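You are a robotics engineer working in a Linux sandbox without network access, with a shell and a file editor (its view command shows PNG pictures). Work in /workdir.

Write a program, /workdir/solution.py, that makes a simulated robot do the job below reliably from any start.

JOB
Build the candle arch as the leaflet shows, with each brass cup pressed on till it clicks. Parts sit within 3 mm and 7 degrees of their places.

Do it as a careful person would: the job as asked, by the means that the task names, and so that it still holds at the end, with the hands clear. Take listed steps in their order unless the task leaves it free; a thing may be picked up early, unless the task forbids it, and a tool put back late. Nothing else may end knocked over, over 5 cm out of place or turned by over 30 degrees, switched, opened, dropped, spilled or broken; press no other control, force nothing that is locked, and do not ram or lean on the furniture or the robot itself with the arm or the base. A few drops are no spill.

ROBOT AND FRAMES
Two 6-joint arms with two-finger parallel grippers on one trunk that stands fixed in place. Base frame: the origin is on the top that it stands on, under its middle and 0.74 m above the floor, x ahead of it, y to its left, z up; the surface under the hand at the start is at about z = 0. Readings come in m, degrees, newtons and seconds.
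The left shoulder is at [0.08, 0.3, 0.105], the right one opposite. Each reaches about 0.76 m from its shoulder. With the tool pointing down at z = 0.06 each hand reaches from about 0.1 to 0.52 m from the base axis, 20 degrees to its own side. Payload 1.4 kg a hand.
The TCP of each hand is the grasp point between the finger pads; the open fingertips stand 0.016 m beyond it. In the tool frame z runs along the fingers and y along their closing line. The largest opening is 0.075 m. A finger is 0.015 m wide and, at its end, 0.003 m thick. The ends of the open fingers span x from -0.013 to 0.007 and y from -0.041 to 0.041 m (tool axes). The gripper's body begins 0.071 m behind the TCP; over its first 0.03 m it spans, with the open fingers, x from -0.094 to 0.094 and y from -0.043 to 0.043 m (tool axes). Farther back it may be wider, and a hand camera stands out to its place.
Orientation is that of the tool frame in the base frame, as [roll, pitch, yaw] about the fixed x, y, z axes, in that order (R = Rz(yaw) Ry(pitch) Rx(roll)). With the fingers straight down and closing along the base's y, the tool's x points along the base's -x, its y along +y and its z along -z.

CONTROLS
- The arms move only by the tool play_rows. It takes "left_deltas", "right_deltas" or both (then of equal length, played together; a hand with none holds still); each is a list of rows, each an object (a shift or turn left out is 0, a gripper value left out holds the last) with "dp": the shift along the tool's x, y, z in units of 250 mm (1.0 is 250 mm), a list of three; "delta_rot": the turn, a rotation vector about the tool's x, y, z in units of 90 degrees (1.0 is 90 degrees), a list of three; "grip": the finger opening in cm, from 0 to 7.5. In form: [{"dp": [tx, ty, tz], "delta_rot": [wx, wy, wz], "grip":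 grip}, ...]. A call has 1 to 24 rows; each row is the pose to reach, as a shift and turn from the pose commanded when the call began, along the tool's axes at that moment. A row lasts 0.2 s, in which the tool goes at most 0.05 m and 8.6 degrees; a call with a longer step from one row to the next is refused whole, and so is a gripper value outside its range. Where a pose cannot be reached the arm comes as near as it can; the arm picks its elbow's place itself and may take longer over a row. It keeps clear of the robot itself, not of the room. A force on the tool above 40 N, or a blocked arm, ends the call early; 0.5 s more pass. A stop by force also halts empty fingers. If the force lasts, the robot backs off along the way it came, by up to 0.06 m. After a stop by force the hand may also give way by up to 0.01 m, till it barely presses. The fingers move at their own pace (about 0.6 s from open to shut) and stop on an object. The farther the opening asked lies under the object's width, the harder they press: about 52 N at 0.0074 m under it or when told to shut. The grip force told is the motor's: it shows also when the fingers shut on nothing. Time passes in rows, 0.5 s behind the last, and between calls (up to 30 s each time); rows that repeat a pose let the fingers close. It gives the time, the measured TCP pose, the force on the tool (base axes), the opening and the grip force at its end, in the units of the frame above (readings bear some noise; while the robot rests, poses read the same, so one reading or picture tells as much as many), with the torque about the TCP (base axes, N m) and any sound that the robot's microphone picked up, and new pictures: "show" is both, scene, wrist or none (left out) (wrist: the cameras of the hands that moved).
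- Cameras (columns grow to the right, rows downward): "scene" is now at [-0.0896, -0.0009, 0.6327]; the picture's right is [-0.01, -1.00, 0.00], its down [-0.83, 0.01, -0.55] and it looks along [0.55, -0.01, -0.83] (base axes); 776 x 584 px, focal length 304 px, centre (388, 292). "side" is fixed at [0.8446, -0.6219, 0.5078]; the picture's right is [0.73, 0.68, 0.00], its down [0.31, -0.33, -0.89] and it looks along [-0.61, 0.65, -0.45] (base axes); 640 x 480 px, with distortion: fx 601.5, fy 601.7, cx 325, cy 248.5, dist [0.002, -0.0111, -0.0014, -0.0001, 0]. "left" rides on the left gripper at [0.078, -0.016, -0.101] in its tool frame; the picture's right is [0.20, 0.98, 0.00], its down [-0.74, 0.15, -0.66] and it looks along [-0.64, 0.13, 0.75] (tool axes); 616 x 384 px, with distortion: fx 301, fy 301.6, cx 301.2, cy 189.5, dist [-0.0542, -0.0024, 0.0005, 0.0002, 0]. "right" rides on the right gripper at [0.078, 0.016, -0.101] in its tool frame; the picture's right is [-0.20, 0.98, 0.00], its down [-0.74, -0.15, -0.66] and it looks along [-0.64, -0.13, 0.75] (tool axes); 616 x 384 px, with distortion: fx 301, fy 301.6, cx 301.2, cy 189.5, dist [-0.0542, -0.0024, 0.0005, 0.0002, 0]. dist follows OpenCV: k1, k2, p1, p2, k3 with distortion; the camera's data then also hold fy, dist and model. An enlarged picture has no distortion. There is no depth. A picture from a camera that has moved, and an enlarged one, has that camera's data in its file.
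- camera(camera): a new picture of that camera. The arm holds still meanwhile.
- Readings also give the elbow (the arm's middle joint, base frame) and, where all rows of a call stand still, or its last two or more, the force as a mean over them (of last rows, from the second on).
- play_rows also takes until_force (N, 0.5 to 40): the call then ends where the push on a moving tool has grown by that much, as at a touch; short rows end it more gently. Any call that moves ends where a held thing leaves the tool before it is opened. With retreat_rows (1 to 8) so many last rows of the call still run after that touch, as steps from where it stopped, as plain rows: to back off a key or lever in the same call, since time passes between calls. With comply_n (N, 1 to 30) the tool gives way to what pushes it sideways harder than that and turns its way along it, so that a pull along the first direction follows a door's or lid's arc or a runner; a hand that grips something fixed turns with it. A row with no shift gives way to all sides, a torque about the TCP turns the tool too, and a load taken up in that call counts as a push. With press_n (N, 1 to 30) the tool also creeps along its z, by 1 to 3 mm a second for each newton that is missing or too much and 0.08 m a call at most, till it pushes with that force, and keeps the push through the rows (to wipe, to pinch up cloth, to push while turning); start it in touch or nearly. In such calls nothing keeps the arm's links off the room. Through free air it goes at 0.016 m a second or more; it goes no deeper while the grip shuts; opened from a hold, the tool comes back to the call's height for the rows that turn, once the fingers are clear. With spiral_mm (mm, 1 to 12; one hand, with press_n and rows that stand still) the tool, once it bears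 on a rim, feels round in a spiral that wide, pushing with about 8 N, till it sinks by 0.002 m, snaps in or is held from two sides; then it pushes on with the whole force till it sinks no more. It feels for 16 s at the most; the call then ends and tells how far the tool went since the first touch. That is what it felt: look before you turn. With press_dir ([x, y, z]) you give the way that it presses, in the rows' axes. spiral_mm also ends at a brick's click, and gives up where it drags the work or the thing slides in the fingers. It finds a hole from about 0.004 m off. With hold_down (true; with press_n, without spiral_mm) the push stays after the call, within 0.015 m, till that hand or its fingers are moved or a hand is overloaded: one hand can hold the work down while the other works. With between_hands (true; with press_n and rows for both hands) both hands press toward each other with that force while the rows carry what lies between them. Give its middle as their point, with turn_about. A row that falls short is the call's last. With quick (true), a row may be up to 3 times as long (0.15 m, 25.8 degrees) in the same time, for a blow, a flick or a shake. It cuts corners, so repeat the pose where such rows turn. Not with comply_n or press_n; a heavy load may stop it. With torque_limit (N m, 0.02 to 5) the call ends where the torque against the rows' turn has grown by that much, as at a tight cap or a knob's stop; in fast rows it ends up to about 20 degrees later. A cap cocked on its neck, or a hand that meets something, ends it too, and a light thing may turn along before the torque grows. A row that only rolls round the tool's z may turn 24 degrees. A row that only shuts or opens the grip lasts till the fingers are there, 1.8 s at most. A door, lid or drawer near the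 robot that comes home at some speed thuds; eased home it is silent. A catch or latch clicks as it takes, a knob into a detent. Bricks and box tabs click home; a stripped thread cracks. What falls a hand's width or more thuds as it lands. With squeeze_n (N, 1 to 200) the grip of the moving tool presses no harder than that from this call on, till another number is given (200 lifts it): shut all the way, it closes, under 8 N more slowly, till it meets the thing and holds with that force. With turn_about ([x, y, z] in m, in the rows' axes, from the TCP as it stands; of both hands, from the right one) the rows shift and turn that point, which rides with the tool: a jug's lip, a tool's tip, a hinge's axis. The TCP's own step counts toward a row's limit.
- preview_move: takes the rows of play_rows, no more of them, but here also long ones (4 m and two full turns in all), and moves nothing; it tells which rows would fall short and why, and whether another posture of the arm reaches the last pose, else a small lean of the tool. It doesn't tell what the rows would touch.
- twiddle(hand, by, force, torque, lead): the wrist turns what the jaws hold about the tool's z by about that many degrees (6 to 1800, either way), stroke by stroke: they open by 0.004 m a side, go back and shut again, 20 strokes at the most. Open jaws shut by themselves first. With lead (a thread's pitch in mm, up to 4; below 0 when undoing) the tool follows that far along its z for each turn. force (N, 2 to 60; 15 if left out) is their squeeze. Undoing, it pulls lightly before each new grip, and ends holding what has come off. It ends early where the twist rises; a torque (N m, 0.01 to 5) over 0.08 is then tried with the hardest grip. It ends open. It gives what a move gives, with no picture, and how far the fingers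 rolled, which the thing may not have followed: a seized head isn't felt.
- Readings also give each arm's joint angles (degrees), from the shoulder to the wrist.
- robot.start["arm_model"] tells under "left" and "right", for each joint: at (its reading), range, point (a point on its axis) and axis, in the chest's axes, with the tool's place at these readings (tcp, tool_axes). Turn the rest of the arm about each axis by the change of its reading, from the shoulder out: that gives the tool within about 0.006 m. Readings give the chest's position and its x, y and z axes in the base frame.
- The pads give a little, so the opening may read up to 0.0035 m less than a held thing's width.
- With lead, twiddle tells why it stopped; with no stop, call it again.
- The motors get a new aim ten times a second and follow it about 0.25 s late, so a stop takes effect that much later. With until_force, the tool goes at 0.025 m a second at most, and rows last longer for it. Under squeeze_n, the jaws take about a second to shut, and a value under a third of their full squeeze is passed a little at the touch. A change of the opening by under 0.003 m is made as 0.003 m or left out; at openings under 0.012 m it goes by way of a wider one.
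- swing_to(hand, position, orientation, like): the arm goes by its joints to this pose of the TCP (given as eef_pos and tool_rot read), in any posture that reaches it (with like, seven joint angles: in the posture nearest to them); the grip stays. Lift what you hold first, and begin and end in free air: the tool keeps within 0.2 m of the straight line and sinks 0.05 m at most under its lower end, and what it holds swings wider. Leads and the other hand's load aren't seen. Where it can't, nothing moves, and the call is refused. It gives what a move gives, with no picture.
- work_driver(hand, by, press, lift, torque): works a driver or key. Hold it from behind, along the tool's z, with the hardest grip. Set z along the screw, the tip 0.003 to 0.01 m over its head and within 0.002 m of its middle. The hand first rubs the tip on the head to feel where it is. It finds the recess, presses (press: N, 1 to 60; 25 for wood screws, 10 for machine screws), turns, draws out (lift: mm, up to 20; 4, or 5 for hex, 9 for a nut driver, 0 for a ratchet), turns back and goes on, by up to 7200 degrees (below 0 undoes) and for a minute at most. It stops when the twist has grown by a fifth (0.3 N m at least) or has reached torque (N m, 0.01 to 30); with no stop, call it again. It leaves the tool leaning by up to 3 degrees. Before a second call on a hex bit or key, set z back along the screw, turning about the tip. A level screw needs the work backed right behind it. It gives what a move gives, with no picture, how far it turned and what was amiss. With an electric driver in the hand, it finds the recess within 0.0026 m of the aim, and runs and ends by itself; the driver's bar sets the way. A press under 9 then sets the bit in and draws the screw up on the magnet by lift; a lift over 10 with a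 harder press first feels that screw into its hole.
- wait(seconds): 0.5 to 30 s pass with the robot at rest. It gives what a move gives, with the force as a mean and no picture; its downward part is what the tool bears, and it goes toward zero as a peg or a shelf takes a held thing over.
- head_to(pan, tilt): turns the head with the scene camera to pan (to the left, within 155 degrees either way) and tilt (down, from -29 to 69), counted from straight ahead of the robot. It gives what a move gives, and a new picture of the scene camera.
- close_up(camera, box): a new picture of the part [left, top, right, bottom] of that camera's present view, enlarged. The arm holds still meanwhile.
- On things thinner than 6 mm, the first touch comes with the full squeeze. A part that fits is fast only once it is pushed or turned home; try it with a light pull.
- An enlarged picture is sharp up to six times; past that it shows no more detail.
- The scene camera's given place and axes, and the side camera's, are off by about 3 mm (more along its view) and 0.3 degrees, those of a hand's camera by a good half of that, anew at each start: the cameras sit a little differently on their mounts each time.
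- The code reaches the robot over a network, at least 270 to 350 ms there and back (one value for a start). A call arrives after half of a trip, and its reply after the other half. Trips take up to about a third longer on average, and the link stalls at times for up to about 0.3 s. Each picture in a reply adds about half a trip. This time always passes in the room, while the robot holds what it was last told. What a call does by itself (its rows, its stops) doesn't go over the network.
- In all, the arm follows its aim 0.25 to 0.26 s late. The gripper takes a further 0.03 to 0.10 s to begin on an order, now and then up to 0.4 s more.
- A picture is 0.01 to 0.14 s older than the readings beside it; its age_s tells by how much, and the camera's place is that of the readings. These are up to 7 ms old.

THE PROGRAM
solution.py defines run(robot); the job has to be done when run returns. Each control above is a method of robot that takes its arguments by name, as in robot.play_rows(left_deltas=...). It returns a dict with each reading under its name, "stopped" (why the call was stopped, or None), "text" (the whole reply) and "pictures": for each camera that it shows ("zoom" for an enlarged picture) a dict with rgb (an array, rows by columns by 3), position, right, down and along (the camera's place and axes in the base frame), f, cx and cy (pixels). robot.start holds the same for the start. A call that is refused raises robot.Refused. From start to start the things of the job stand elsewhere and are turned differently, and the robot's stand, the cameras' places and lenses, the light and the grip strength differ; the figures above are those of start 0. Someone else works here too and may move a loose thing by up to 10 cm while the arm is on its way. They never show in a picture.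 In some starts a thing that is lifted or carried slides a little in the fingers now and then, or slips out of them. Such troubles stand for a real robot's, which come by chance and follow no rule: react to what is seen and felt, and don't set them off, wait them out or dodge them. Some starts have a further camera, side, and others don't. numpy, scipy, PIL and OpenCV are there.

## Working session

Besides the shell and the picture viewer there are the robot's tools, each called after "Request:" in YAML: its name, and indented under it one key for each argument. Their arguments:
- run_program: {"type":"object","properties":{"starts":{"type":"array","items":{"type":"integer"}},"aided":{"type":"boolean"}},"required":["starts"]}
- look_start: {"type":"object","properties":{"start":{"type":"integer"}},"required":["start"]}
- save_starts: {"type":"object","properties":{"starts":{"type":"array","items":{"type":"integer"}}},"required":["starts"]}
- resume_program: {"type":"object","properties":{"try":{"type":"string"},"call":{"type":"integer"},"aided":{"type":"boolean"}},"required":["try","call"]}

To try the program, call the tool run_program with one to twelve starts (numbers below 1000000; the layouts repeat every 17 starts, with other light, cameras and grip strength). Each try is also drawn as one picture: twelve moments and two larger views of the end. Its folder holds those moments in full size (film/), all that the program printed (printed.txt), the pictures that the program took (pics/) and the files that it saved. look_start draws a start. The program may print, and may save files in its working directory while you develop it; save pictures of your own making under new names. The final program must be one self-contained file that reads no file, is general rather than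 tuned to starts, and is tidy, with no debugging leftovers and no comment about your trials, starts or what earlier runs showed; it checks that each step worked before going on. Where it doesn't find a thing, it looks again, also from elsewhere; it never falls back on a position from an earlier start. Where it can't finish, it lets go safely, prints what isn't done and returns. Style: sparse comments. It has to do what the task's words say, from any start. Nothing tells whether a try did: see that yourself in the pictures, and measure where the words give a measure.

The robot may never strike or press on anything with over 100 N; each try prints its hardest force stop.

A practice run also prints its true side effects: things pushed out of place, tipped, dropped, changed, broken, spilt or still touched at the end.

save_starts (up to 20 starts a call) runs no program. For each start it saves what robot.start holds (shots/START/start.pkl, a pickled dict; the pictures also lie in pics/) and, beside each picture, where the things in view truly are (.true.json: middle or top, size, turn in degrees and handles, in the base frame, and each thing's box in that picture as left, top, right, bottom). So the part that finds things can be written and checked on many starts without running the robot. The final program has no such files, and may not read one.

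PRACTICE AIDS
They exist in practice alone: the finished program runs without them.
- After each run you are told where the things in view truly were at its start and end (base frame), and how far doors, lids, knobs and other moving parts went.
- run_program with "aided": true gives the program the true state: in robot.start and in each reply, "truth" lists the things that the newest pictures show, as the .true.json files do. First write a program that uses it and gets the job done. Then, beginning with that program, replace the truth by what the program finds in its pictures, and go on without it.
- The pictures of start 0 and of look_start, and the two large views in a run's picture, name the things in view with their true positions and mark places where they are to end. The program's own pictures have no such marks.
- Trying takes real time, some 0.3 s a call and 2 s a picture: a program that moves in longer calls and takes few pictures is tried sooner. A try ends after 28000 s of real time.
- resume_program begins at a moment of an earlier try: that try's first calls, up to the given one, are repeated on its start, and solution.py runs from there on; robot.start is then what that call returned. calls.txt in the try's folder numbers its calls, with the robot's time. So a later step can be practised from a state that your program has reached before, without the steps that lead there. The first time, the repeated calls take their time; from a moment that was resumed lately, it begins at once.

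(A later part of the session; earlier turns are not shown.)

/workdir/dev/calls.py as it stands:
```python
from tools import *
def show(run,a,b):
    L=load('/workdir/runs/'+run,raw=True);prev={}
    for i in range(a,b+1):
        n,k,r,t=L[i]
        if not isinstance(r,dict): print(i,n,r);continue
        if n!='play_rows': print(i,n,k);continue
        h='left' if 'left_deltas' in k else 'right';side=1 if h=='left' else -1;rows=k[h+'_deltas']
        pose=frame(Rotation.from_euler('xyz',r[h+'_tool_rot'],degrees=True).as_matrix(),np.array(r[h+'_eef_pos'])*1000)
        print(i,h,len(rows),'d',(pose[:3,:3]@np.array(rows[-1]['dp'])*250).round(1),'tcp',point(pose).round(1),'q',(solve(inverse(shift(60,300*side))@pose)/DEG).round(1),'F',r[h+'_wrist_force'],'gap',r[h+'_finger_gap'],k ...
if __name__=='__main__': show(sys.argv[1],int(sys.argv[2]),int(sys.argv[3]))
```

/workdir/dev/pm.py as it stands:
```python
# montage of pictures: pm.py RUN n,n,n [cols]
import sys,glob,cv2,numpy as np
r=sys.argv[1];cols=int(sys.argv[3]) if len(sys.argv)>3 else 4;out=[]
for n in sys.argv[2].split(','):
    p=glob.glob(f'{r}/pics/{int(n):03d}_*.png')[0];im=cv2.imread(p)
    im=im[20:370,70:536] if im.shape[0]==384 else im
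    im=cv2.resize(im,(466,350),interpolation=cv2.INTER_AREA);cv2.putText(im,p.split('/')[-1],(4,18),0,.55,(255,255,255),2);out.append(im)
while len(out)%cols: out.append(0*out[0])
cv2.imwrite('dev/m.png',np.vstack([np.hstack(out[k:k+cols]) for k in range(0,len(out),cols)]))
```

```bash
cd /workdir; grep -v "    fit \|filled\|review \|fixture \|near \|\[fit" runs/041_start277/dbg.txt | awk -F' ' '{n=substr($1,2)+0; if(n>=385)print}' | cut -c1-200 | head -190
```

```text
c389   left [0.54, 0.66] 0.0 [ 1.1 -0.1  1.6  0.1 -0.1  0. ] foot [ 0.2 -0.3]
c392 seize cup [361.6  99.9  96.6] moved [ 0.5 -0.4  0.3] share [0.67, 0.68] q [-37.  11.  -3.  66.  10. -40.] open 12.0
c396   gap 24.1 miss [ 0.  -0.1 -0.7] force [-0.1 -0.7  0.5]
c397   press 12 [-0.4  0.3 -2.7] [ 1.1 -1.3  9.9]
c398   press 18 [ 0.5  0.2 -3.9] [-1.  -0.1 13.1]
c399   !! snap None
c399   press 24 [-0.7 -0.3 -5.2] [ 0.8 -0.3 19.9]
c403 plan cup right 15 cost 5.2 direct
c409 seize cup [ 178.4 -306.9   13.6] moved [-0.4  0.4  0.1] share [0.46, 0.61] q [-19.   1.  37.  72.   6.   7.] open 12.0
c413   gap 24.1 miss [ 0.3 -0.3 -0.3] force [ 1.7 -1.9  3.6]
c417 aim cup share [[0.56, 0.61], [0.0, 0.01], [0.9, 0.91]] hold [ 0.2 -0.2  1.2  0.2  0.7  0. ] foot [ 2.3 -1.8] at [-1.8 -5.3 42.7] q [29. 19. -8. 72. 23. 98.]
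c417 Trying again: the medium column is not where it was.
c420 Trying: TEST DROP cup [ 407. -286.  215.]
c421   !! thud None
c422 Trying again: the cup left the fingers.
c440    BEST heart [320.  129.7  39.8] 0 [(0.31, 3.7, 0), (0.36, 2.9, 67), (0.41, 2.1, 51), (0.34, 2.0, 50)] 22
c440    BEST heart [308.5 -48.1  39.7] 0 [(0.24, -16.2, 0), (0.22, -20.0, 0)] 2
c440    BEST short column [357.3 -20.6  45.1] 0 [(0.09, -49.4, 0), (0.03, -55.4, 0), (0.05, -67.4, 1), (0.03, -68.4, 0)] 6
c440    BEST cup [357.6  38.5 122.4] 1 [(0.14, -55.1, 1), (0.14, -57.6, 1)] 2
c440    BEST cup [ 368.9 -418.2   21.1] 83 [(0.5, 21.5, 83), (0.5, 21.3, 82), (0.43, 15.7, 94), (0.44, 15.6, 81)] 27
c440    BEST cup [ 377.5 -421.8   14.5] 17 [(0.41, 14.7, 17), (0.48, 12.7, 19), (0.37, 10.3, 49), (0.36, 9.4, 43)] 27
c440    BEST medium column [462.2 -32.4  10.4] 90 [(0.7, 109.2, 90), (0.73, 97.3, 90), (0.61, 96.5, 90), (0.65, 84.3, 89)] 12
c440    BEST heart [321.8 -59.1  33.7] 91 [(0.94, 191.2, 91), (0.94, 162.4, 91), (0.94, 161.5, 91)] 3
c440    BEST heart [339.3 128.5  33.7] 91 [(0.88, 105.2, 91), (0.88, 105.2, 91), (0.49, 38.5, 90)] 3
c440 search: missing ['cup'] looks at [[369.0, -418.0, 21.0], [462.0, -32.0, 10.0], [322.0, -59.0, 34.0], [339.0, 128.0, 34.0]]
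c461    BEST heart [322.  132.9  40.4] 24 [(0.2, -1.6, 24), (0.19, -1.7, 23), (0.27, -11.0, 0), (0.23, -25.1, 0)] 4
c461    BEST heart [308.7 -48.8  40. ] 0 [(0.22, -28.3, 0), (0.21, -31.8, 0)] 2
c461    BEST short column [358.5 -20.7  45.2] 0 [(0.07, -91.7, 0), (0.04, -97.4, 0), (0.04, -115.7, 0), (0.03, -118.9, 0)] 6
c461    BEST cup [357.8  39.4 122.3] 1 [(0.14, -89.9, 1), (0.13, -98.0, 1)] 2
c461    BEST cup [ 374.7 -419.    15.4] 30 [(0.7, 117.9, 30), (0.69, 114.2, 30), (0.39, 35.7, 0), (0.43, 34.7, 98)] 12
c461    BEST medium column [461.9 -32.4  10.5] 90 [(0.75, 201.0, 90), (0.62, 167.9, 90), (0.75, 167.8, 90), (0.75, 167.0, 90)] 12
c461    BEST heart [321.7 -59.   33.7] 91 [(0.95, 252.4, 91), (0.95, 214.5, 91), (0.95, 214.1, 91)] 3
c461    BEST heart [339.3 128.5  33.6] 91 [(0.91, 221.3, 91), (0.92, 188.8, 91), (0.91, 188.5, 91)] 3
c461 search: missing ['cup'] looks at [[150.0, -480.0, 15.0], [420.0, -480.0, 15.0], [150.0, -240.0, 15.0], [420.0, -240.0, 15.0], [150.0, 0.0, 15.0], [420.0, 0.0, 15.0], [150.0, 240.0, 15.0], [420.0,
c481    BEST cup [358.   38.8 121.7] 1 [(0.15, -98.5, 1), (0.14, -99.5, 0)] 2
c481    BEST cup [ 374.1 -418.8   16.4] 30 [(0.71, 173.1, 30), (0.71, 171.3, 30), (0.42, 56.5, 47), (0.4, 55.2, 0)] 7
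c481 search: missing [] looks at []
c481 plan heart right 158 cost 55.7 direct
c482     travel right 2 [40.  6.] 6.0 4.7
c486 seize heart [320.4 -59.7  33.8] moved [-1.3 -0.6  0.1] share [0.95, 0.95] q [ 22.  41. -18.  84.  27.  45.] open 12.0
c494   gap 40.5 miss [-1.8 -0.   0.1] force [-1.  -1.   1.9]
c495     travel right 26 [-10.   8.] -10.0 5.4
c498 aim heart share [[0.67, 0.0], [0.81, 0.0], [0.81, 0.0]] hold [ 1.9  0.1 -0.1  0.2 -3.4 -0. ] foot [0.9 0.6] at [ 2.   2.3 41.2] q [ 74.  38. -20.  51. -57.  62.]
c505 aim heart share [[0.7, 0.0], [0.83, 0.0], [0.83, 0.0]] hold [ 0.9 -0.1 -0.7  0.2 -1.  -0.1] foot [ 0.7 -0.4] at [-0.6  4.3 26.5] q [ 73.  38. -18.  48. -54.  62.]
c510 Trying again: the right hand does not get to its place.
c512     travel right 18 [ 3. 40.] 3.0 6.3
c518 plan heart right 0 cost 1.6 relay
c524 put down [-0.8  0.4 -2.2  0.2  0.1  0.1] [150.  80.   0.] 0 [-1.  -0.1 -0.7]
c529   left [0.53, 0.64] 0.0 [-0.6 -0.4 -2.1 -0.1 -0.3 -0. ] foot [0. 0.]
c529     travel right 18 [ 7. 40.] 7.0 8.2
c545    BEST heart [324.4 131.   36.5] 12 [(0.25, -0.4, 12), (0.25, -11.9, 0), (0.19, -27.3, 1)] 3
c545    BEST heart [308.5 -49.2  40. ] 0 [(0.2, -28.6, 0), (0.15, -39.0, 0)] 2
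c545    BEST short column [352.6 -83.   45.1] 0 [(0.1, -61.7, 0), (0.07, -68.4, 0), (0.09, -82.5, 0), (0.05, -86.2, 0)] 6
c545    BEST short column [358.2 -21.8  45.1] 0 [(0.08, -55.1, 0), (0.02, -61.4, 0), (0.09, -68.1, 0), (0.08, -69.8, 0)] 6
c545    BEST cup [358.2  36.  122. ] 1 [(0.11, -33.6, 1), (0.09, -38.0, 0)] 2
c545    BEST cup [ 399.2 -149.1   20.5] 74 [(0.52, 63.6, 74), (0.51, 62.0, 74), (0.51, 59.2, 72), (0.48, 52.4, 74)] 24
c545    BEST short column [ 367.9 -153.6   12.6] 80 [(0.67, 99.1, 80), (0.68, 98.5, 79), (0.6, 89.0, 103), (0.58, 84.8, 102)] 8
c545    BEST heart [319.6 126.2  33.6] 91 [(0.84, 161.4, 91), (0.84, 138.1, 91), (0.84, 137.9, 91)] 3
c545 search: missing ['cup'] looks at [[399.0, -149.0, 21.0], [368.0, -154.0, 13.0], [320.0, 126.0, 34.0]]
c560    BEST heart [322.5 137.1  42.3] 12 [(0.25, -1.0, 12), (0.25, -17.0, 0), (0.21, -30.3, 1)] 3
c560    BEST heart [308.7 -49.2  39.9] 0 [(0.2, -27.7, 0), (0.16, -35.7, 0)] 2
c560    BEST short column [353.4 -82.   45.1] 0 [(0.03, -94.9, 0), (0.03, -96.1, 0), (0.06, -113.5, 1), (0.09, -113.5, 0)] 6
c560    BEST short column [357.4 -21.   45.1] 0 [(0.07, -75.1, 0), (0.04, -78.2, 0), (0.04, -95.4, 0), (0.03, -98.3, 0)] 6
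c560    BEST cup [358.1  35.8 122. ] 1 [(0.1, -58.5, 1), (0.08, -63.2, 0)] 2
c560    BEST cup [ 401.6 -149.3   18.8] 72 [(0.51, 69.3, 72), (0.5, 68.6, 72), (0.49, 65.7, 72), (0.5, 64.6, 71)] 23
c560    BEST short column [ 368.1 -153.9   11.8] 88 [(0.69, 158.4, 88), (0.71, 155.3, 79), (0.69, 153.7, 76), (0.57, 119.8, 102)] 12
c560    BEST heart [319.6 126.1  33.6] 91 [(0.88, 232.4, 91), (0.88, 197.9, 91), (0.88, 197.7, 91)] 3
c560 search: missing ['cup'] looks at [[150.0, -480.0, 15.0], [420.0, -480.0, 15.0], [150.0, -240.0, 15.0], [420.0, -240.0, 15.0], [150.0, 0.0, 15.0], [420.0, 0.0, 15.0], [150.0, 240.0, 15.0], [420.0,
c580    BEST cup [358.   35.3 122.4] 1 [(0.12, -74.1, 1), (0.1, -82.0, 0)] 2
c580    BEST cup [ 401.2 -149.5   18.6] 74 [(0.52, 65.8, 74), (0.51, 62.4, 74), (0.49, 55.9, 72), (0.44, 41.4, 72)] 27
c580 search: missing ['cup'] looks at []
c580 plan heart left 111 cost 125.9 relay
c584 seize heart [318.7 126.1  33.3] moved [-1.   0.  -0.3] share [0.95, 0.0] q [-59.  -8.  43.  40.  29. 104.] open 12.0
c588   gap 40.3 miss [-0.4  0.1  0.2] force [-0.6 -0.3  2.7]
c589     travel left 20 [-1. 40.] -1.0 4.2
c594 put down [ 0.5 -0.9 -0.9  0.3 -0.2 -0.1] [152. 162.   6.] 90 [ 0.6  0.3 -0.7]
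c599   left [0.94, 0.0] 0.0 [-0.4 -0.5  0.1 -0.4 -0.4 -0.1] foot [0.2 1.2]
c599 plan heart left 159 cost 47.6 direct
c603 seize heart [169.4 178.3   5.9] moved [-0.3 -1.2 -0.2] share [0.96, 0.93] q [ -1.  -0.  45.  64. -19. -50.] open 12.0
c607   gap 40.3 miss [-0.1 -0.9  1.1] force [ 0.3 -0.5  1.1]
c612 aim heart share [[0.69, 0.0], [0.5, 0.88], [0.5, 0.88]] hold [ 1.6  0.1  0.3 -0.6 -2.6 -0.1] foot [ 0.7 -2.4] at [-4.9  1.1 41.1] q [-55. -29.  56.  12.  44. -40.]
c616 aim heart share [[0.76, 0.0], [0.87, 0.87], [0.87, 0.87]] hold [-1.2 -0.1 -0.7 -0.5  2.1  0. ] foot [ 0.2 -0.3] at [-1.4 -4.1 21.5] q [-55. -26.  57.  10.  43. -41.]
c618   above [ 0.3  0.1 16.6] [ 0.4 -0.3  0.2]
c619   lowered 7 5 False [-0.2 -0.1  9.1] [0.8 0.2 0.7]
c620   lowered -4 7 True [-0.2  1.3 -0.2] [ 0.8  1.5 -0.5]
c625   left [0.82, 0.0] 0.0 [ 0.1  0.1  0.2  0.3 -0.4  0.7] foot [ 0.4 -0.1]
c625 plan heart right 46 cost 5.7 direct
c631 seize heart [152.4  76.1  24. ] moved [ 6.4 -0.8  0.1] share [0.45, 0.4] q [ 75.  35. -24.  76.   1.  23.] open 12.0
c635   gap 0.0 miss [-0.1  0.3  0.2] force [-0.8 -2.7 -1.2]
c635 Trying again: the fingers missed the heart.
c644    BEST heart [309.4 -48.8  40. ] 0 [(0.17, -12.1, 0), (0.14, -14.0, 0)] 2
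c644    BEST cup [358.2  35.5 122.2] 1 [(0.13, -24.2, 1), (0.11, -27.3, 1)] 2
c644    BEST cup [ 385.1 -148.1   24.8] 76 [(0.43, 10.7, 76), (0.42, 10.1, 76), (0.36, 7.4, 0), (0.37, 5.7, 79)] 27
c644    BEST cup [ 402.  -149.9   17.3] 74 [(0.64, 30.4, 74), (0.63, 27.9, 74), (0.48, 26.8, 48), (0.61, 19.3, 74)] 27
c644    BEST heart [166.8  62.    5.7] 90 [(0.87, 71.6, 90), (0.86, 32.1, 93), (0.86, 26.3, 92), (0.7, 5.5, 64)] 4
c644 search: missing ['cup'] looks at [[385.0, -148.0, 25.0], [167.0, 62.0, 6.0]]
c656    BEST heart [309.4 -48.8  39.6] 0 [(0.21, -19.8, 0), (0.18, -26.6, 0)] 2
c656    BEST cup [358.2  35.5 122.2] 1 [(0.13, -24.2, 1), (0.11, -27.3, 1)] 2
c656    BEST cup [ 401.1 -146.7   25.1] 69 [(0.34, 11.5, 69), (0.34, 10.9, 68), (0.34, 9.2, 74), (0.33, 8.8, 71)] 26
c656    BEST heart [166.7  61.8   6.2] 90 [(0.9, 146.6, 90), (0.9, 126.2, 92), (0.9, 126.1, 91)] 3
c656 search: missing ['cup'] looks at [[150.0, -480.0, 15.0], [420.0, -480.0, 15.0], [150.0, -240.0, 15.0], [420.0, -240.0, 15.0], [150.0, 0.0, 15.0], [420.0, 0.0, 15.0], [150.0, 240.0, 15.0], [420.0,
c676    BEST cup [359.6  37.2 128.4] 1 [(0.14, -61.4, 1), (0.14, -62.0, 1)] 2
c676    BEST cup [ 400.8 -149.6   18.7] 74 [(0.57, 73.6, 74), (0.56, 69.1, 74), (0.31, 6.4, 0), (0.34, 6.2, 37)] 27
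c676 search: missing ['cup'] looks at []
c676 plan heart right 159 cost 33.6 direct
c681 seize heart [166.1  63.    5.5] moved [-0.6  1.2 -0.6] share [0.95, 0.9] q [49. 15. 26. 43. 32. 93.] open 12.0
c683 Trying again: the fingers met something on the way to the heart.
c691    BEST cup [358.2  35.5 122.2] 1 [(0.14, -23.9, 1), (0.1, -29.2, 1)] 2
c691    BEST cup [ 406.5 -149.8   13.2] 0 [(0.37, 8.3, 0), (0.38, 8.0, 7), (0.37, 7.9, 0), (0.37, 5.5, 12)] 26
c691    BEST cup [ 401.2 -149.1   19.4] 72 [(0.65, 39.7, 72), (0.61, 35.4, 74), (0.51, 30.8, 48), (0.48, 23.3, 48)] 27
c691 search: missing ['cup'] looks at [[406.0, -150.0, 13.0]]
c696    BEST cup [358.2  35.5 122.2] 1 [(0.14, -23.9, 1), (0.1, -29.2, 1)] 2
c696    BEST cup [ 400.8 -149.2   18.9] 74 [(0.58, 58.8, 74), (0.57, 57.2, 74), (0.56, 56.2, 74), (0.54, 52.0, 74)] 26
c696    BEST cup [ 392.5 -152.1   16.5] 41 [(0.25, -2.6, 41), (0.24, -3.6, 39)] 2
c696 search: missing ['cup'] looks at [[150.0, -480.0, 15.0], [420.0, -480.0, 15.0], [150.0, -240.0, 15.0], [420.0, -240.0, 15.0], [150.0, 0.0, 15.0], [420.0, 0.0, 15.0], [150.0, 240.0, 15.0], [420.0,
c715    BEST cup [358.2  35.1 122.4] 1 [(0.14, -61.6, 1), (0.12, -67.1, 1)] 2
c715    BEST cup [ 399.8 -148.9   16.3] 125 [(0.33, 7.4, 125), (0.31, 4.2, 123), (0.21, -1.3, 110), (0.29, -1.6, 94)] 25
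c715 search: missing ['cup'] looks at []
c715 plan heart right 159 cost 46.6 direct
c720 seize heart [166.4  62.5   5.2] moved [-0.5  0.6 -0.3] share [0.96, 0.92] q [49. 16. 24. 43. 32. 93.] open 12.0
c722 Trying again: the fingers met something on the way to the heart.
c730    BEST cup [358.3  35.4 122.2] 1 [(0.14, -23.6, 1), (0.11, -27.7, 1)] 2
c730    BEST cup [ 404.6 -150.8   14.3] 37 [(0.47, 13.0, 37), (0.47, 12.4, 37), (0.45, 11.0, 25), (0.57, 7.6, 70)] 27
c730    BEST cup [ 406.5 -149.6   16.2] 48 [(0.48, 22.7, 48), (0.47, 21.1, 48), (0.37, 11.1, 0), (0.38, 9.7, 154)] 27
c730 search: missing ['cup'] looks at [[405.0, -151.0, 14.0]]
c735    BEST cup [358.1  35.4 122.2] 1 [(0.17, -29.0, 1), (0.13, -35.0, 1)] 2
c735    BEST cup [ 400.5 -149.4   19.2] 74 [(0.59, 62.1, 74), (0.58, 58.1, 74), (0.57, 56.5, 71), (0.56, 53.6, 74)] 26
c735 search: missing ['cup'] looks at [[150.0, -480.0, 15.0], [420.0, -480.0, 15.0], [150.0, -240.0, 15.0], [420.0, -240.0, 15.0], [150.0, 0.0, 15.0], [420.0, 0.0, 15.0], [150.0, 240.0, 15.0], [420.0,
c754    BEST cup [359.   36.  121.5] 1 [(0.16, -62.3, 1), (0.14, -73.5, 1)] 2
c754    BEST cup [ 400.  -156.7    1.3] 148 [(0.24, -0.3, 148), (0.23, -0.3, 147), (0.28, -0.4, 129), (0.22, -0.5, 115)] 14
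c754 search: missing ['cup'] looks at []
c754 plan heart left 161 cost 54.5 direct
c757 seize heart [165.7  62.6   5.1] moved [-1.3  0.7 -0.1] share [0.83, 0.92] q [-62.  34.  -6.  79.  -5. -20.] open 12.0
c761   gap 40.3 miss [-0.5 -0.7  0.8] force [0.  0.8 1.7]
c765 aim heart share [[0.53, 0.0], [0.0, 0.0], [0.0, 0.0]] hold [-1.  -0.5 -1.3 -1.1 -1.5  0. ] foot [-0.8 -0.9] at [-0.3 -2.6 43.2] q [-77.  11.  23.  17.  64. -60.]
c769 aim heart share [[0.57, 0.0], [0.0, 0.0], [0.0, 0.0]] hold [ 1.7  0.6  1.5  0.1 -2.5  0.2] foot [0.6 1.1] at [ 1.5  2.3 24. ] q [-76.  13.  25.  13.  62. -59.]
c771   above [-0.5  0.1 16.5] [1.2 1.  0.5]
c772   lowered 7 5 True [ 0.1  1.2 16.6] [-0.7  1.3 -0.5]
c773   lowered 7 9 False [-0.2  2.9 10.3] [ 0.8 -0.1 -0.1]
c777 aim heart share [[0.54, 0.0], [0.54, 0.0], [0.54, 0.0]] hold [ 1.1  0.2 -0.   0.  -0.7  0.1] foot [0.2 0.5] at [-1.4  1.1 21.9] q [-75.  13.  23.  17.  60. -61.]
c779   above [ 0.5 -0.4 16.3] [ 0.7 -1.4  0. ]
c780   lowered 7 5 True [ 0.3  0.6 16. ] [-0.6  0.4 -1. ]
c781   lowered 7 9 False [ 1.5  2.7 14.9] [-2.1 -0.5  5.3]
c787 aim heart share [[0.58, 0.0], [0.51, 0.0], [0.51, 0.0]] hold [-2.1 -0.1 -1.2 -0.5  0.1  0.3] foot [0.1 0.8] at [ 1.4 -2.5 21.8] q [-75.  13.  23.  17.  59. -61.]
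c790   above [ 0.   2.4 17.4] [ 1.2 -1.   0.1]
c791   lowered 7 5 True [-0.7  3.2 14.1] [-1.5  1.7 -0.6]
c792   lowered 7 9 True [-0.8  3.7 13.8] [0.1 1.2 0.3]
c796 aim heart share [[0.63, 0.0], [0.76, 0.0], [0.76, 0.0]] hold [-2.7 -0.1  0.4 -0.6  0.7  0.1] foot [-0.7 -1.1] at [-0.9 -1.7 24.2] q [-75.  13.  23.  17.  59. -60.]
c798   above [ 0.5 -3.  16.9] [ 0.6  0.5 -0.2]
c799   lowered 7 5 True [ 1.5 -0.8 15.4] [0.1 1.7 0. ]
c800   lowered 7 9 False [ 1.5  1.6 14.2] [-0.8  1.   4.7]
c806 aim heart share [[0.59, 0.0], [0.66, 0.0], [0.66, 0.0]] hold [-1.8 -0.1  0.3 -0.5  0.6  0. ] foot [0.1 1. ] at [ 2.8 -2.9 24. ] q [-75.  14.  23.  16.  60. -59.]
c808   above [-1.8 -0.8 16.3] [-0.7 -0.1  0.8]
c809   lowered 7 5 True [-0.7  3.2 16.3] [ 0.3  0.7 -0.1]
c810   lowered 7 9 False [-1.2  5.4 14.7] [-0.9  0.   5.8]
c816 aim heart share [[0.54, 0.0], [0.56, 0.0], [0.56, 0.0]] hold [ 0.7  0.1  0.7  0.  -0.1 -0.1] foot [0.9 0.6] at [ 1.8 -1.  23.4] q [-75.  14.  23.  16.  60. -59.]
c817   above [ 2.6  0.2 16.3] [-0.4  1.4  2.4]
c818   lowered 7 5 True [ 4.1  5.9 16.6] [ 0.3  0.3 -0.6]
c819   lowered 7 9 False [ 3.4  6.3 14.9] [-2.5  2.3  5. ]
c820 Trying again: the heart does not go in.
c823 Trying: TEST DROP heart [283.  23. 200.]
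c824   !! thud None
c825 Trying again: the heart left the fingers.
c834    BEST heart [309.2 -48.8  40. ] 0 [(0.16, -13.1, 0), (0.14, -14.0, 0)] 2
c834    BEST cup [358.2  35.4 122.2] 1 [(0.14, -23.0, 1), (0.11, -28.2, 1)] 2
c834    BEST cup [ 390.8 -153.4   21.9] 85 [(0.4, 7.8, 85), (0.4, 7.2, 82), (0.39, 6.0, 83), (0.39, 5.9, 104)] 27
c834    BEST cup [ 390.6 -145.3   19.3] 114 [(0.51, 16.6, 114), (0.49, 15.4, 114), (0.47, 13.6, 113), (0.38, 10.9, 13)] 27
c834    BEST heart [193.8 -93.5   5.7] 90 [(0.89, 71.5, 90), (0.88, 59.7, 92), (0.88, 56.8, 91)] 3
c834 search: missing ['cup'] looks at [[391.0, -153.0, 22.0], [194.0, -94.0, 6.0]]
c843    BEST heart [309.1 -49.2  39.8] 0 [(0.21, -16.5, 0), (0.14, -28.4, 0)] 2
c843    BEST cup [358.2  35.4 122.2] 1 [(0.14, -23.9, 1), (0.11, -28.2, 1)] 2
c843    BEST cup [ 400.3 -149.2   19.7] 73 [(0.6, 81.4, 73), (0.57, 75.1, 74), (0.57, 74.1, 73), (0.32, 7.6, 0)] 17
c843    BEST heart [193.8 -93.3   5.9] 90 [(0.88, 192.0, 90), (0.89, 163.8, 90), (0.88, 163.5, 91)] 3
c843 search: missing ['cup'] looks at [[150.0, -480.0, 15.0], [420.0, -480.0, 15.0], [150.0, -240.0, 15.0], [420.0, -240.0, 15.0], [150.0, 0.0, 15.0], [420.0, 0.0, 15.0], [150.0, 240.0, 15.0], [420.0,
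c862    BEST cup [358.4  35.6 122.1] 1 [(0.13, -64.3, 1), (0.13, -66.6, 1)] 2
c862    BEST cup [ 400.7 -149.5   19.3] 74 [(0.53, 64.8, 74), (0.5, 54.9, 72), (0.49, 54.5, 73), (0.48, 48.2, 71)] 24
c862 search: missing ['cup'] looks at []
c862 plan heart right 161 cost 45.8 direct
c867 seize heart [192.9 -93.9   5.8] moved [-0.8 -0.6 -0. ] share [0.96, 0.91] q [ 63.  33.  -4.  81.  -2. -14.] open 12.0
c872   gap 40.3 miss [0.2 0.1 0.9] force [-1.2 -1.1  0.4]
c876 aim heart share [[0.58, 0.0], [0.14, 0.69], [0.14, 0.69]] hold [-0.   0.   0.3 -0.3  0.4 -0.2] foot [0.5 2.5] at [ 4.9 -1.7 43.5] q [ 70.  -4.  40.  19. -62.  48.]
c879 aim heart share [[0.56, 0.0], [0.3, 0.69], [0.3, 0.69]] hold [ 0.1 -0.1  0.  -0.1 -0.5 -0.1] foot [ 0.5 -0.2] at [ 0.6  0.8 25.1] q [ 70.  -1.  43.  12. -62.  47.]
c880   above [ 0.1  0.1 16.5] [ 0.6 -0.6  0.6]
c881   lowered 7 5 False [1.2 0.5 7.2] [ 0.3  0.8 -0.4]
c882   lowered -4 7 True [1.2 2.3 0.2] [-0.2  1.   1.5]
c887   left [0.62, 0.0] 0.0 [-0.2 -0.2 -0.3 -0.2 -1.2 -0.7] foot [ 0.8 -0.2]
c887 plan short column right 71 cost 30.1 relay
c890 seize short column [ 368.4 -154.3   11.6] moved [-1.1 -1.7 -0.2] share [0.69, 0.6] q [ 34.  35. -16.  78. -16.  25.] open 10.0
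c896   gap 21.0 miss [-0.4 -0.3  0.6] force [-1.5 -0.6  1.5]
c898 Trying: TEST DROP short column [179. -83. 161.]
```

View /workdir/runs/041_start277/film.png

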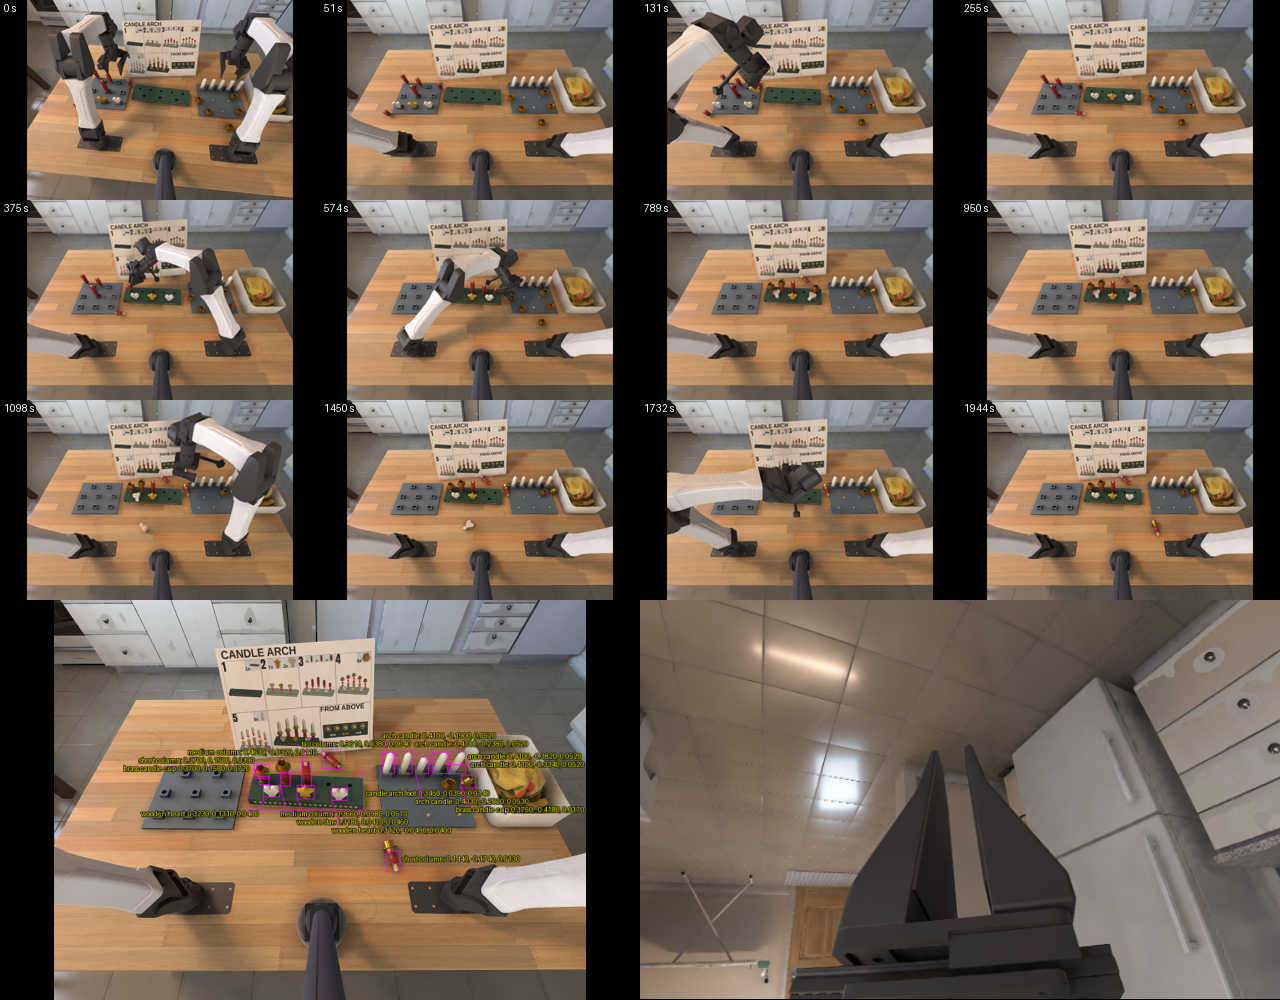

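```bash
cd /workdir; grep -v "    fit \|filled\|review \|fixture \|near \|\[fit" runs/041_start277/dbg.txt | awk -F' ' '{n=substr($1,2)+0; if(n>=325&&n<=392)print}' | cut -c1-200; cd dev; python3 calls.py 041_start277 380 417 | cut -c1-200; ls ../runs/041_start277/fit_c3[6-9]* ../runs/041_start277/fit_c4[01]*
```

```text
c325 plan cup right 25 cost 3.6 direct
c330 seize cup [ 267.3 -368.5   21.6] moved [ 0.2 -0.6  0. ] share [0.55, 0.69] q [-17. -19.  41.  52.  -6.  18.] open 12.0
c334   gap 24.1 miss [ 0.5 -0.2  0.2] force [-1.4  0.3  0. ]
c338 aim cup share [[0.56, 0.61], [0.81, 0.91], [0.88, 0.91]] hold [-1.2 -0.1  1.1  0.1 -0.   0. ] foot [-0.3  1.3] at [ 1.2  0.9 44.4] q [38. 16. -7. 67. -6. 25.]
c341 aim cup share [[0.53, 0.44], [0.81, 0.87], [0.86, 0.91]] hold [ 0.2 -0.  -0.5  0.1  0.5  0. ] foot [-0.2  0.3] at [ 0.9 -1.8 13.7] q [39. 15.  1. 59. -7. 25.]
c342   above [ 0.1  0.4 10.2] [1.4 1.4 0.9]
c343   lowered 1 3.5 False [-0.3  0.7  1.9] [-0.4 -0.2  0.8]
c348   left [0.64, 0.52] 0.0 [ 0.  -0.1  0.4  0.2 -0.9  0. ] foot [-0.3  0.1]
c351 seize cup [348.9 -79.3  72.5] moved [ 0.8 -0.5  0.2] share [0.66, 0.45] q [39. 13. -1. 63. -7. 26.] open 12.0
c355   gap 24.4 miss [-0.6 -0.5 -0.3] force [-0.9 -0.8  0.8]
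c356   press 12 [ 0.4 -0.5 -1.8] [ 0.7  0.2 15.2]
c357   press 18 [ 0.1 -0.9 -2.7] [-0.3  0.  20.5]
c358   !! snap None
c358   press 24 [-0.2 -1.6 -4.3] [-1.7 -1.4 24.1]
c362 plan cup left 33 cost 6.2 direct
c368 seize cup [ 252.4 -214.4   21.6] moved [-0.4 -0.2 -0.1] share [0.48, 0.6] q [-64.  29.  -1.  19. -23.  19.] open 12.0
c372   gap 24.4 miss [-0.8 -0.6 -0.1] force [-0.6  2.3  0.6]
c376 aim cup share [[0.56, 0.69], [0.75, 0.84], [0.37, 0.9]] hold [-1.6  0.1  0.2 -0.   0.   0. ] foot [ 0.9 -0.3] at [-2.9 -3.3 43.5] q [-23.  -8.  22.  39. -32.  33.]
c380 aim cup share [[0.58, 0.65], [0.76, 0.86], [0.71, 0.9]] hold [ 0.3  0.1 -0.1 -0.  -0.   0. ] foot [0.2 0.4] at [ 0.4  0.3 15.2] q [-23.  -6.  26.  33. -31.  33.]
c383   above [0.1 0.1 9.1] [-0.7  0.7 -1.3]
c384   lowered 1 3.5 False [ 0.5 -0.1  2.3] [-0.9  0.1  0.5]
c389   left [0.54, 0.66] 0.0 [ 1.1 -0.1  1.6  0.1 -0.1  0. ] foot [ 0.2 -0.3]
c392 seize cup [361.6  99.9  96.6] moved [ 0.5 -0.4  0.3] share [0.67, 0.68] q [-37.  11.  -3.  66.  10. -40.] open 12.0
380 close_up {'camera': 'scene', 'box': [259, 184, 403, 293]}
381 left 1 d [-0.4  0.5 -5.2] tcp [352.4 101.6 129.3] q [-23.5  -6.7  27.9  31.8 -31.1  32.7] F [0.6, -0.2, 1.4] gap 0.0244    []
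382 left 1 d [ 0.1 -0.4  0.1] tcp [354.1 102.3 129.6] q [-23.2  -6.5  27.7  31.9 -31.3  33.4] F [-1.2, 0.9, -0.4] gap 0.0244    []
383 left 1 d [-0.4 -0.2  0.3] tcp [353.6 101.5 128.9] q [-23.4  -6.5  27.9  31.5 -31.1  32.5] F [-0.7, 0.7, -1.3] gap 0.0244    []
384 left 9 d [ 0.6 -0.3 -8.7] tcp [353.5 101.1 122.1] q [-23.4  -6.1  29.1  30.2 -31.2  32.6] F [-0.9, 0.1, 0.5] gap 0.0244 3.5   []
385 left 2 d [ 0. -0. -0.] tcp [353.4 101.  121.1] q [-23.4  -6.1  29.3  29.9 -31.3  32.7] F [-0.6, 0.0, -0.4] gap 0.0304    []
386 left 2 d [ 0. -0. -0.] tcp [353.8 101.2 121. ] q [-23.3  -6.1  29.3  29.8 -31.3  32.7] F [-1.5, -0.4, -1.0] gap 0.0384    []
387 left 3 d [-7.8 24.8 25.4] tcp [347.7 126.  146.2] q [-19.3  -9.8  26.4  38.3 -33.2  36.9] F [1.0, 0.6, -0.9] gap 0.0384    []
388 camera {'camera': 'left'}
389 close_up {'camera': 'scene', 'box': [259, 190, 403, 298]}
390 left 13 d [ 34.4  -9.  -10.5] tcp [349.5  88.4 151.8] q [-36.5  10.6  -3.5  65.6  10.3 -39.6] F [-0.8, 1.2, -1.7] gap 0.0384    []
391 camera {'camera': 'left'}
392 close_up {'camera': 'scene', 'box': [260, 189, 404, 298]}
393 left 1 d [ 1.4 -0.6  0.9] tcp [351.6  88.4 152.5] q [-35.6  11.7  -5.1  66.8   8.8 -39. ] F [-0.9, 0.0, -1.0] gap 0.0384    []
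394 left 6 d [  7.7  -1.2 -28.6] tcp [359.4  87.7 125.6] q [-35.   13.1  -0.7  61.3   8.6 -38.5] F [-0.3, 0.1, 0.3] gap 0.0384 16   []
395 left 1 d [ 0.6 -0.1 -5.8] tcp [359.9  87.2 118.1] q [-35.1  13.1   1.   59.4   8.7 -38.3] F [1.2, 0.3, 0.0] gap 0.0384    []
396 left 2 d [ 0.  0. -0.] tcp [360.3  86.6 119.5] q [-35.2  12.8   1.1  59.2   8.8 -38.5] F [-0.1, -0.7, 0.5] gap 0.0241    []
397 left 2 d [-3.2  2.2 -7.4] tcp [359.9  86.9 116.6] q [-35.   13.1   1.3  59.    8.5 -38.3] F [1.1, -1.3, 9.9] gap 0.0241    []
398 left 2 d [-1.6  1.1 -3.7] tcp [360.8  86.8 115.4] q [-35.   13.4   1.3  58.9   8.5 -38.1] F [-1.0, -0.1, 13.1] gap 0.0241    []
399 left 2 d [-1.6  1.1 -3.7] tcp [359.6  86.2 114. ] q [-35.1  13.4   1.5  58.9   8.4 -38.3] F [0.8, -0.3, 19.9] gap 0.0241   snap []
400 left 3 d [ 5.9 -3.9 15.1] tcp [360.1  86.7 117.4] q [-35.   13.2   1.1  59.3   8.4 -38.3] F [0.9, 0.1, 0.2] gap 0.0241    []
401 left 2 d [ 0.  0. -0.] tcp [360.2  87.2 117.4] q [-35.1  13.2   1.   59.4   8.8 -38.4] F [0.3, 0.3, -0.4] gap 0.0302    []
402 left 2 d [ 0.  0. -0.] tcp [360.7  87.2 118. ] q [-35.   13.2   0.9  59.3   8.8 -38.3] F [-0.5, 0.5, -0.8] gap 0.0382    []
403 left 3 d [-8.9  1.2 34.5] tcp [351.   87.7 151.4] q [-35.8  12.   -5.2  66.9   8.8 -38.9] F [-0.8, -0.6, -0.6] gap 0.0382    []
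404 left 24 d [-261.3 -647.    58.5] tcp [-93.9 619.6 269.2] q [115.8   9.4 -28.   79.5   1.   -4.6] F [0.6, -0.9, -1.5] gap 0.0382    []
405 left 4 d [-90.6 -83.8 -22.2] tcp [-200.9  560.3  243.5] q [135.   14.4 -28.9  79.7   0.1  -0.1] F [0.0, -0.2, 1.6] gap 0.0382    []
406 right 24 d [-361.6  315.   163.6] tcp [ 213.1 -331.4   70.7] q [-18.9  -1.   32.5  72.6   5.2   6.5] F [0.1, 0.1, 1.0] gap 0.0382    []
407 right 1 d [-22.1  10.8 -10.1] tcp [ 191.3 -321.9   57.1] q [-19.    0.8  36.9  72.4   5.7   7.3] F [-1.4, -0.1, -0.9] gap 0.0382    []
408 camera {'camera': 'right'}
409 close_up {'camera': 'scene', 'box': [498, 303, 642, 412]}
410 right 1 d [-1.5  5.9  6.4] tcp [ 190.  -315.7   62.7] q [-17.6  -0.5  36.8  73.6   6.2   8.6] F [-0.3, 0.6, -0.4] gap 0.0382    []
411 right 6 d [ -8.8   5.7 -28.1] tcp [ 180.8 -309.4   37.4] q [-17.2  -0.4  43.   67.1   6.7   9.4] F [-0.4, -0.3, 0.6] gap 0.0382 16   []
412 right 1 d [-2.1 -0.8 -7.7] tcp [ 179.4 -308.9   29.5] q [-17.    0.5  44.3  65.1   6.7   9.2] F [-0.9, 0.7, 0.4] gap 0.0382    []
413 right 2 d [-0.  0. -0.] tcp [ 179.1 -308.4   29.4] q [-16.7   0.4  44.4  65.    6.6   9.5] F [1.7, -1.9, 3.6] gap 0.0241    []
414 right 4 d [-0.1  0.9 41.2] tcp [ 179.5 -308.5   68.3] q [-16.8  -4.   38.6  74.9   6.6   9.5] F [-0.4, 0.1, -1.1] gap 0.0241    []
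415 right 18 d [316.5 112.   94.6] tcp [346.  -16.8 160.8] q [29.5 18.9 -8.2 72.5 23.3 98.1] F [-0.3, 0.3, 0.5] gap 0.0241    []
416 camera {'camera': 'right'}
417 close_up {'camera': 'scene', 'box': [328, 188, 472, 296]}
../runs/041_start277/fit_c368.jpg
../runs/041_start277/fit_c376.jpg
../runs/041_start277/fit_c380.jpg
../runs/041_start277/fit_c389.jpg
../runs/041_start277/fit_c392.jpg
../runs/041_start277/fit_c409.jpg
../runs/041_start277/fit_c417.jpg
```

```bash
cd /workdir; python3 -c "
import cv2,numpy as np
r='runs/041_start277/'
ims=[cv2.resize(cv2.imread(r+f'fit_c{n}.jpg'),None,fx=.6,fy=.6,interpolation=cv2.INTER_AREA) for n in (380,389,392,417)]
cv2.imwrite('dev/m.png',np.vstack(ims))"
```

```text
(no output)
```

View /workdir/dev/m.png

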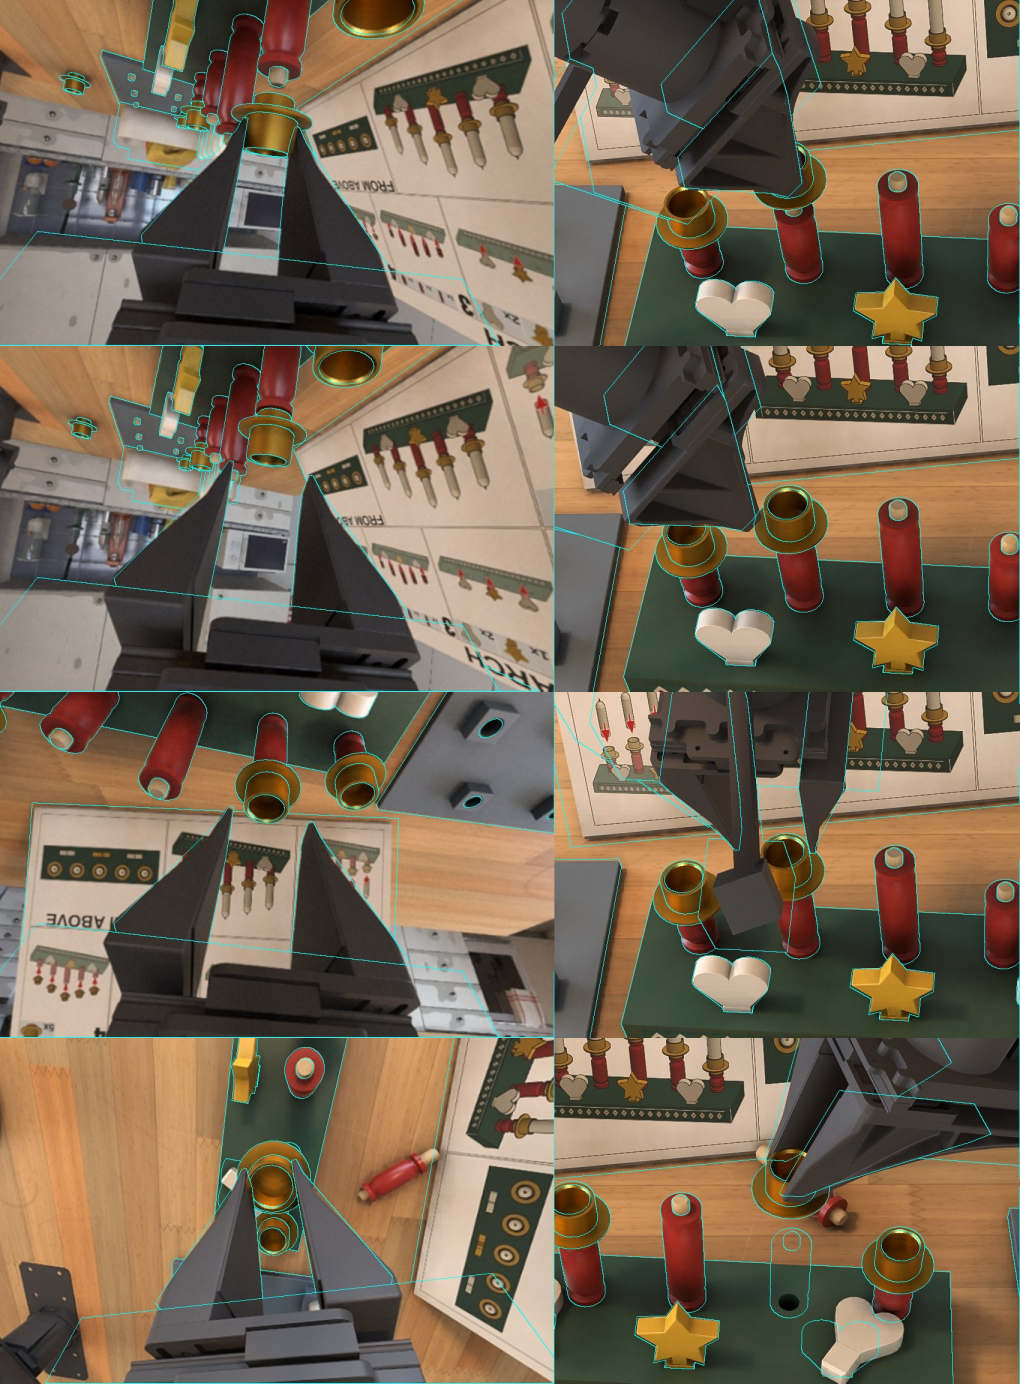

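```bash
cd /workdir; cat runs/038_start262/printed.txt; head -c 1500 runs/038_start262/calls.txt; grep -n "wait" runs/038_start262/calls.txt | cut -c1-150; ls runs/038_start262/pics/*.png | wc -l
```

```text
Trying again: the short column is not where it was.
Trying again: the medium column is not where it was.
The candle arch is built.
1 2.2 s wait
2 7.3 s play_rows
3 13.1 s play_rows
4 14.7 s head_to
5 15.3 s close_up
6 15.9 s close_up
7 16.5 s close_up
8 23.9 s play_rows
9 24.3 s camera
10 27.2 s play_rows
11 27.6 s camera
12 30.5 s play_rows
13 30.9 s camera
14 34.2 s play_rows
15 34.6 s camera
16 37.9 s play_rows
17 38.3 s camera
18 40.2 s play_rows
19 40.6 s camera
20 43.4 s play_rows
21 43.7 s camera
22 50.9 s play_rows
23 52.2 s play_rows
24 57.9 s play_rows
25 59.0 s play_rows
26 59.4 s camera
27 62.3 s play_rows
28 62.7 s camera
29 65.7 s play_rows
30 66.0 s camera
31 69.2 s play_rows
32 69.6 s camera
33 73.1 s play_rows
34 73.4 s camera
35 75.1 s play_rows
36 75.5 s camera
37 79.9 s play_rows
38 80.2 s camera
39 109.8 s play_rows
40 113.1 s play_rows
41 118.1 s play_rows
42 118.4 s camera
43 122.3 s play_rows
44 122.7 s camera
45 127.5 s play_rows
46 127.9 s camera
47 128.5 s close_up
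48 130.3 s play_rows
49 133.0 s play_rows
50 134.1 s play_rows
51 135.6 s play_rows
52 137.4 s play_rows
53 141.1 s play_rows
54 141.5 s camera
55 142.1 s close_up
56 143.8 s play_rows
57 144.9 s play_rows
58 145.3 s camera
59 145.9 s close_up
60 147.5 s play_rows
61 149.8 s play_rows
62 152.0 s play_rows
63 153.3 s play_rows
64 154.6 s play_rows
65 156.5 s play_rows
66 157.0 s camera
67 157.5 s close_up
68 161.1 s play_rows
69 161.5 s camera
70 162.1 s close_up
71 163.7 s play_rows
72 166.2 s play_rows
73 167.3 s play_rows
74 168.8 s play_rows
75 170.5 s play_rows
76 173.3 s play_rows
77 173.8 s camera
78 174.4 s cl1:1 2.2 s wait
292:292 533.5 s wait
527:527 1058.2 s wait
820:820 1563.1 s wait
828:828 1583.1 s wait
275
```

```bash
cd /workdir; sed -n 262,293p runs/038_start262/calls.txt | tr '\n' ';'; echo; python3 - <<'E'
import glob
n=0
for l in open('runs/038_start262/calls.txt'):
    a=l.split()
    if a[3] in('camera','close_up','head_to'):
        n+=1
        if 255<int(a[0])<300: print(a[0],a[3],n,end='; ')
E
ls runs/038_start262/pics/*.png | sed -n 88,108p | xargs -n1 basename | tr '\n' ' '
```

```text
262 480.9 s play_rows;263 481.2 s camera;264 481.8 s close_up;265 483.8 s play_rows;266 484.2 s camera;267 484.7 s close_up;268 486.3 s play_rows;269 488.4 s play_rows;270 489.7 s play_rows;271 491.2 s play_rows;272 492.4 s play_rows;273 493.7 s play_rows;274 495.0 s play_rows;275 496.5 s play_rows;276 498.0 s play_rows;277 499.5 s play_rows;278 507.8 s play_rows;279 509.1 s play_rows;280 514.8 s play_rows;281 517.9 s play_rows;282 518.4 s camera;283 519.0 s close_up;284 520.8 s play_rows;285 522.8 s play_rows;286 523.9 s play_rows;287 525.4 s play_rows;288 527.2 s play_rows;289 529.5 s play_rows;290 529.9 s camera;291 530.5 s close_up;292 533.5 s wait;293 535.2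 s play_rows;
263 camera 91; 264 close_up 92; 266 camera 93; 267 close_up 94; 282 camera 95; 283 close_up 96; 290 camera 97; 291 close_up 98; 296 head_to 99; 297 close_up 100; 298 close_up 101; 299 close_up 102; 274_zoom.png 276_left.png 277_zoom.png 285_left.png 286_zoom.png 289_left.png 290_zoom.png 300_left.png 301_zoom.png 303_left.png 304_zoom.png 320_right.png 321_zoom.png 328_right.png 329_zoom.png 335_scene.png 336_zoom.png 337_zoom.png 338_zoom.png 341_right.png 342_zoom.png 
```

```bash
cd /workdir; python3 dev/pm.py runs/038_start262 285,286,289,290,300,301,303,304,328,329,337,338
```

```text
(no output)
```

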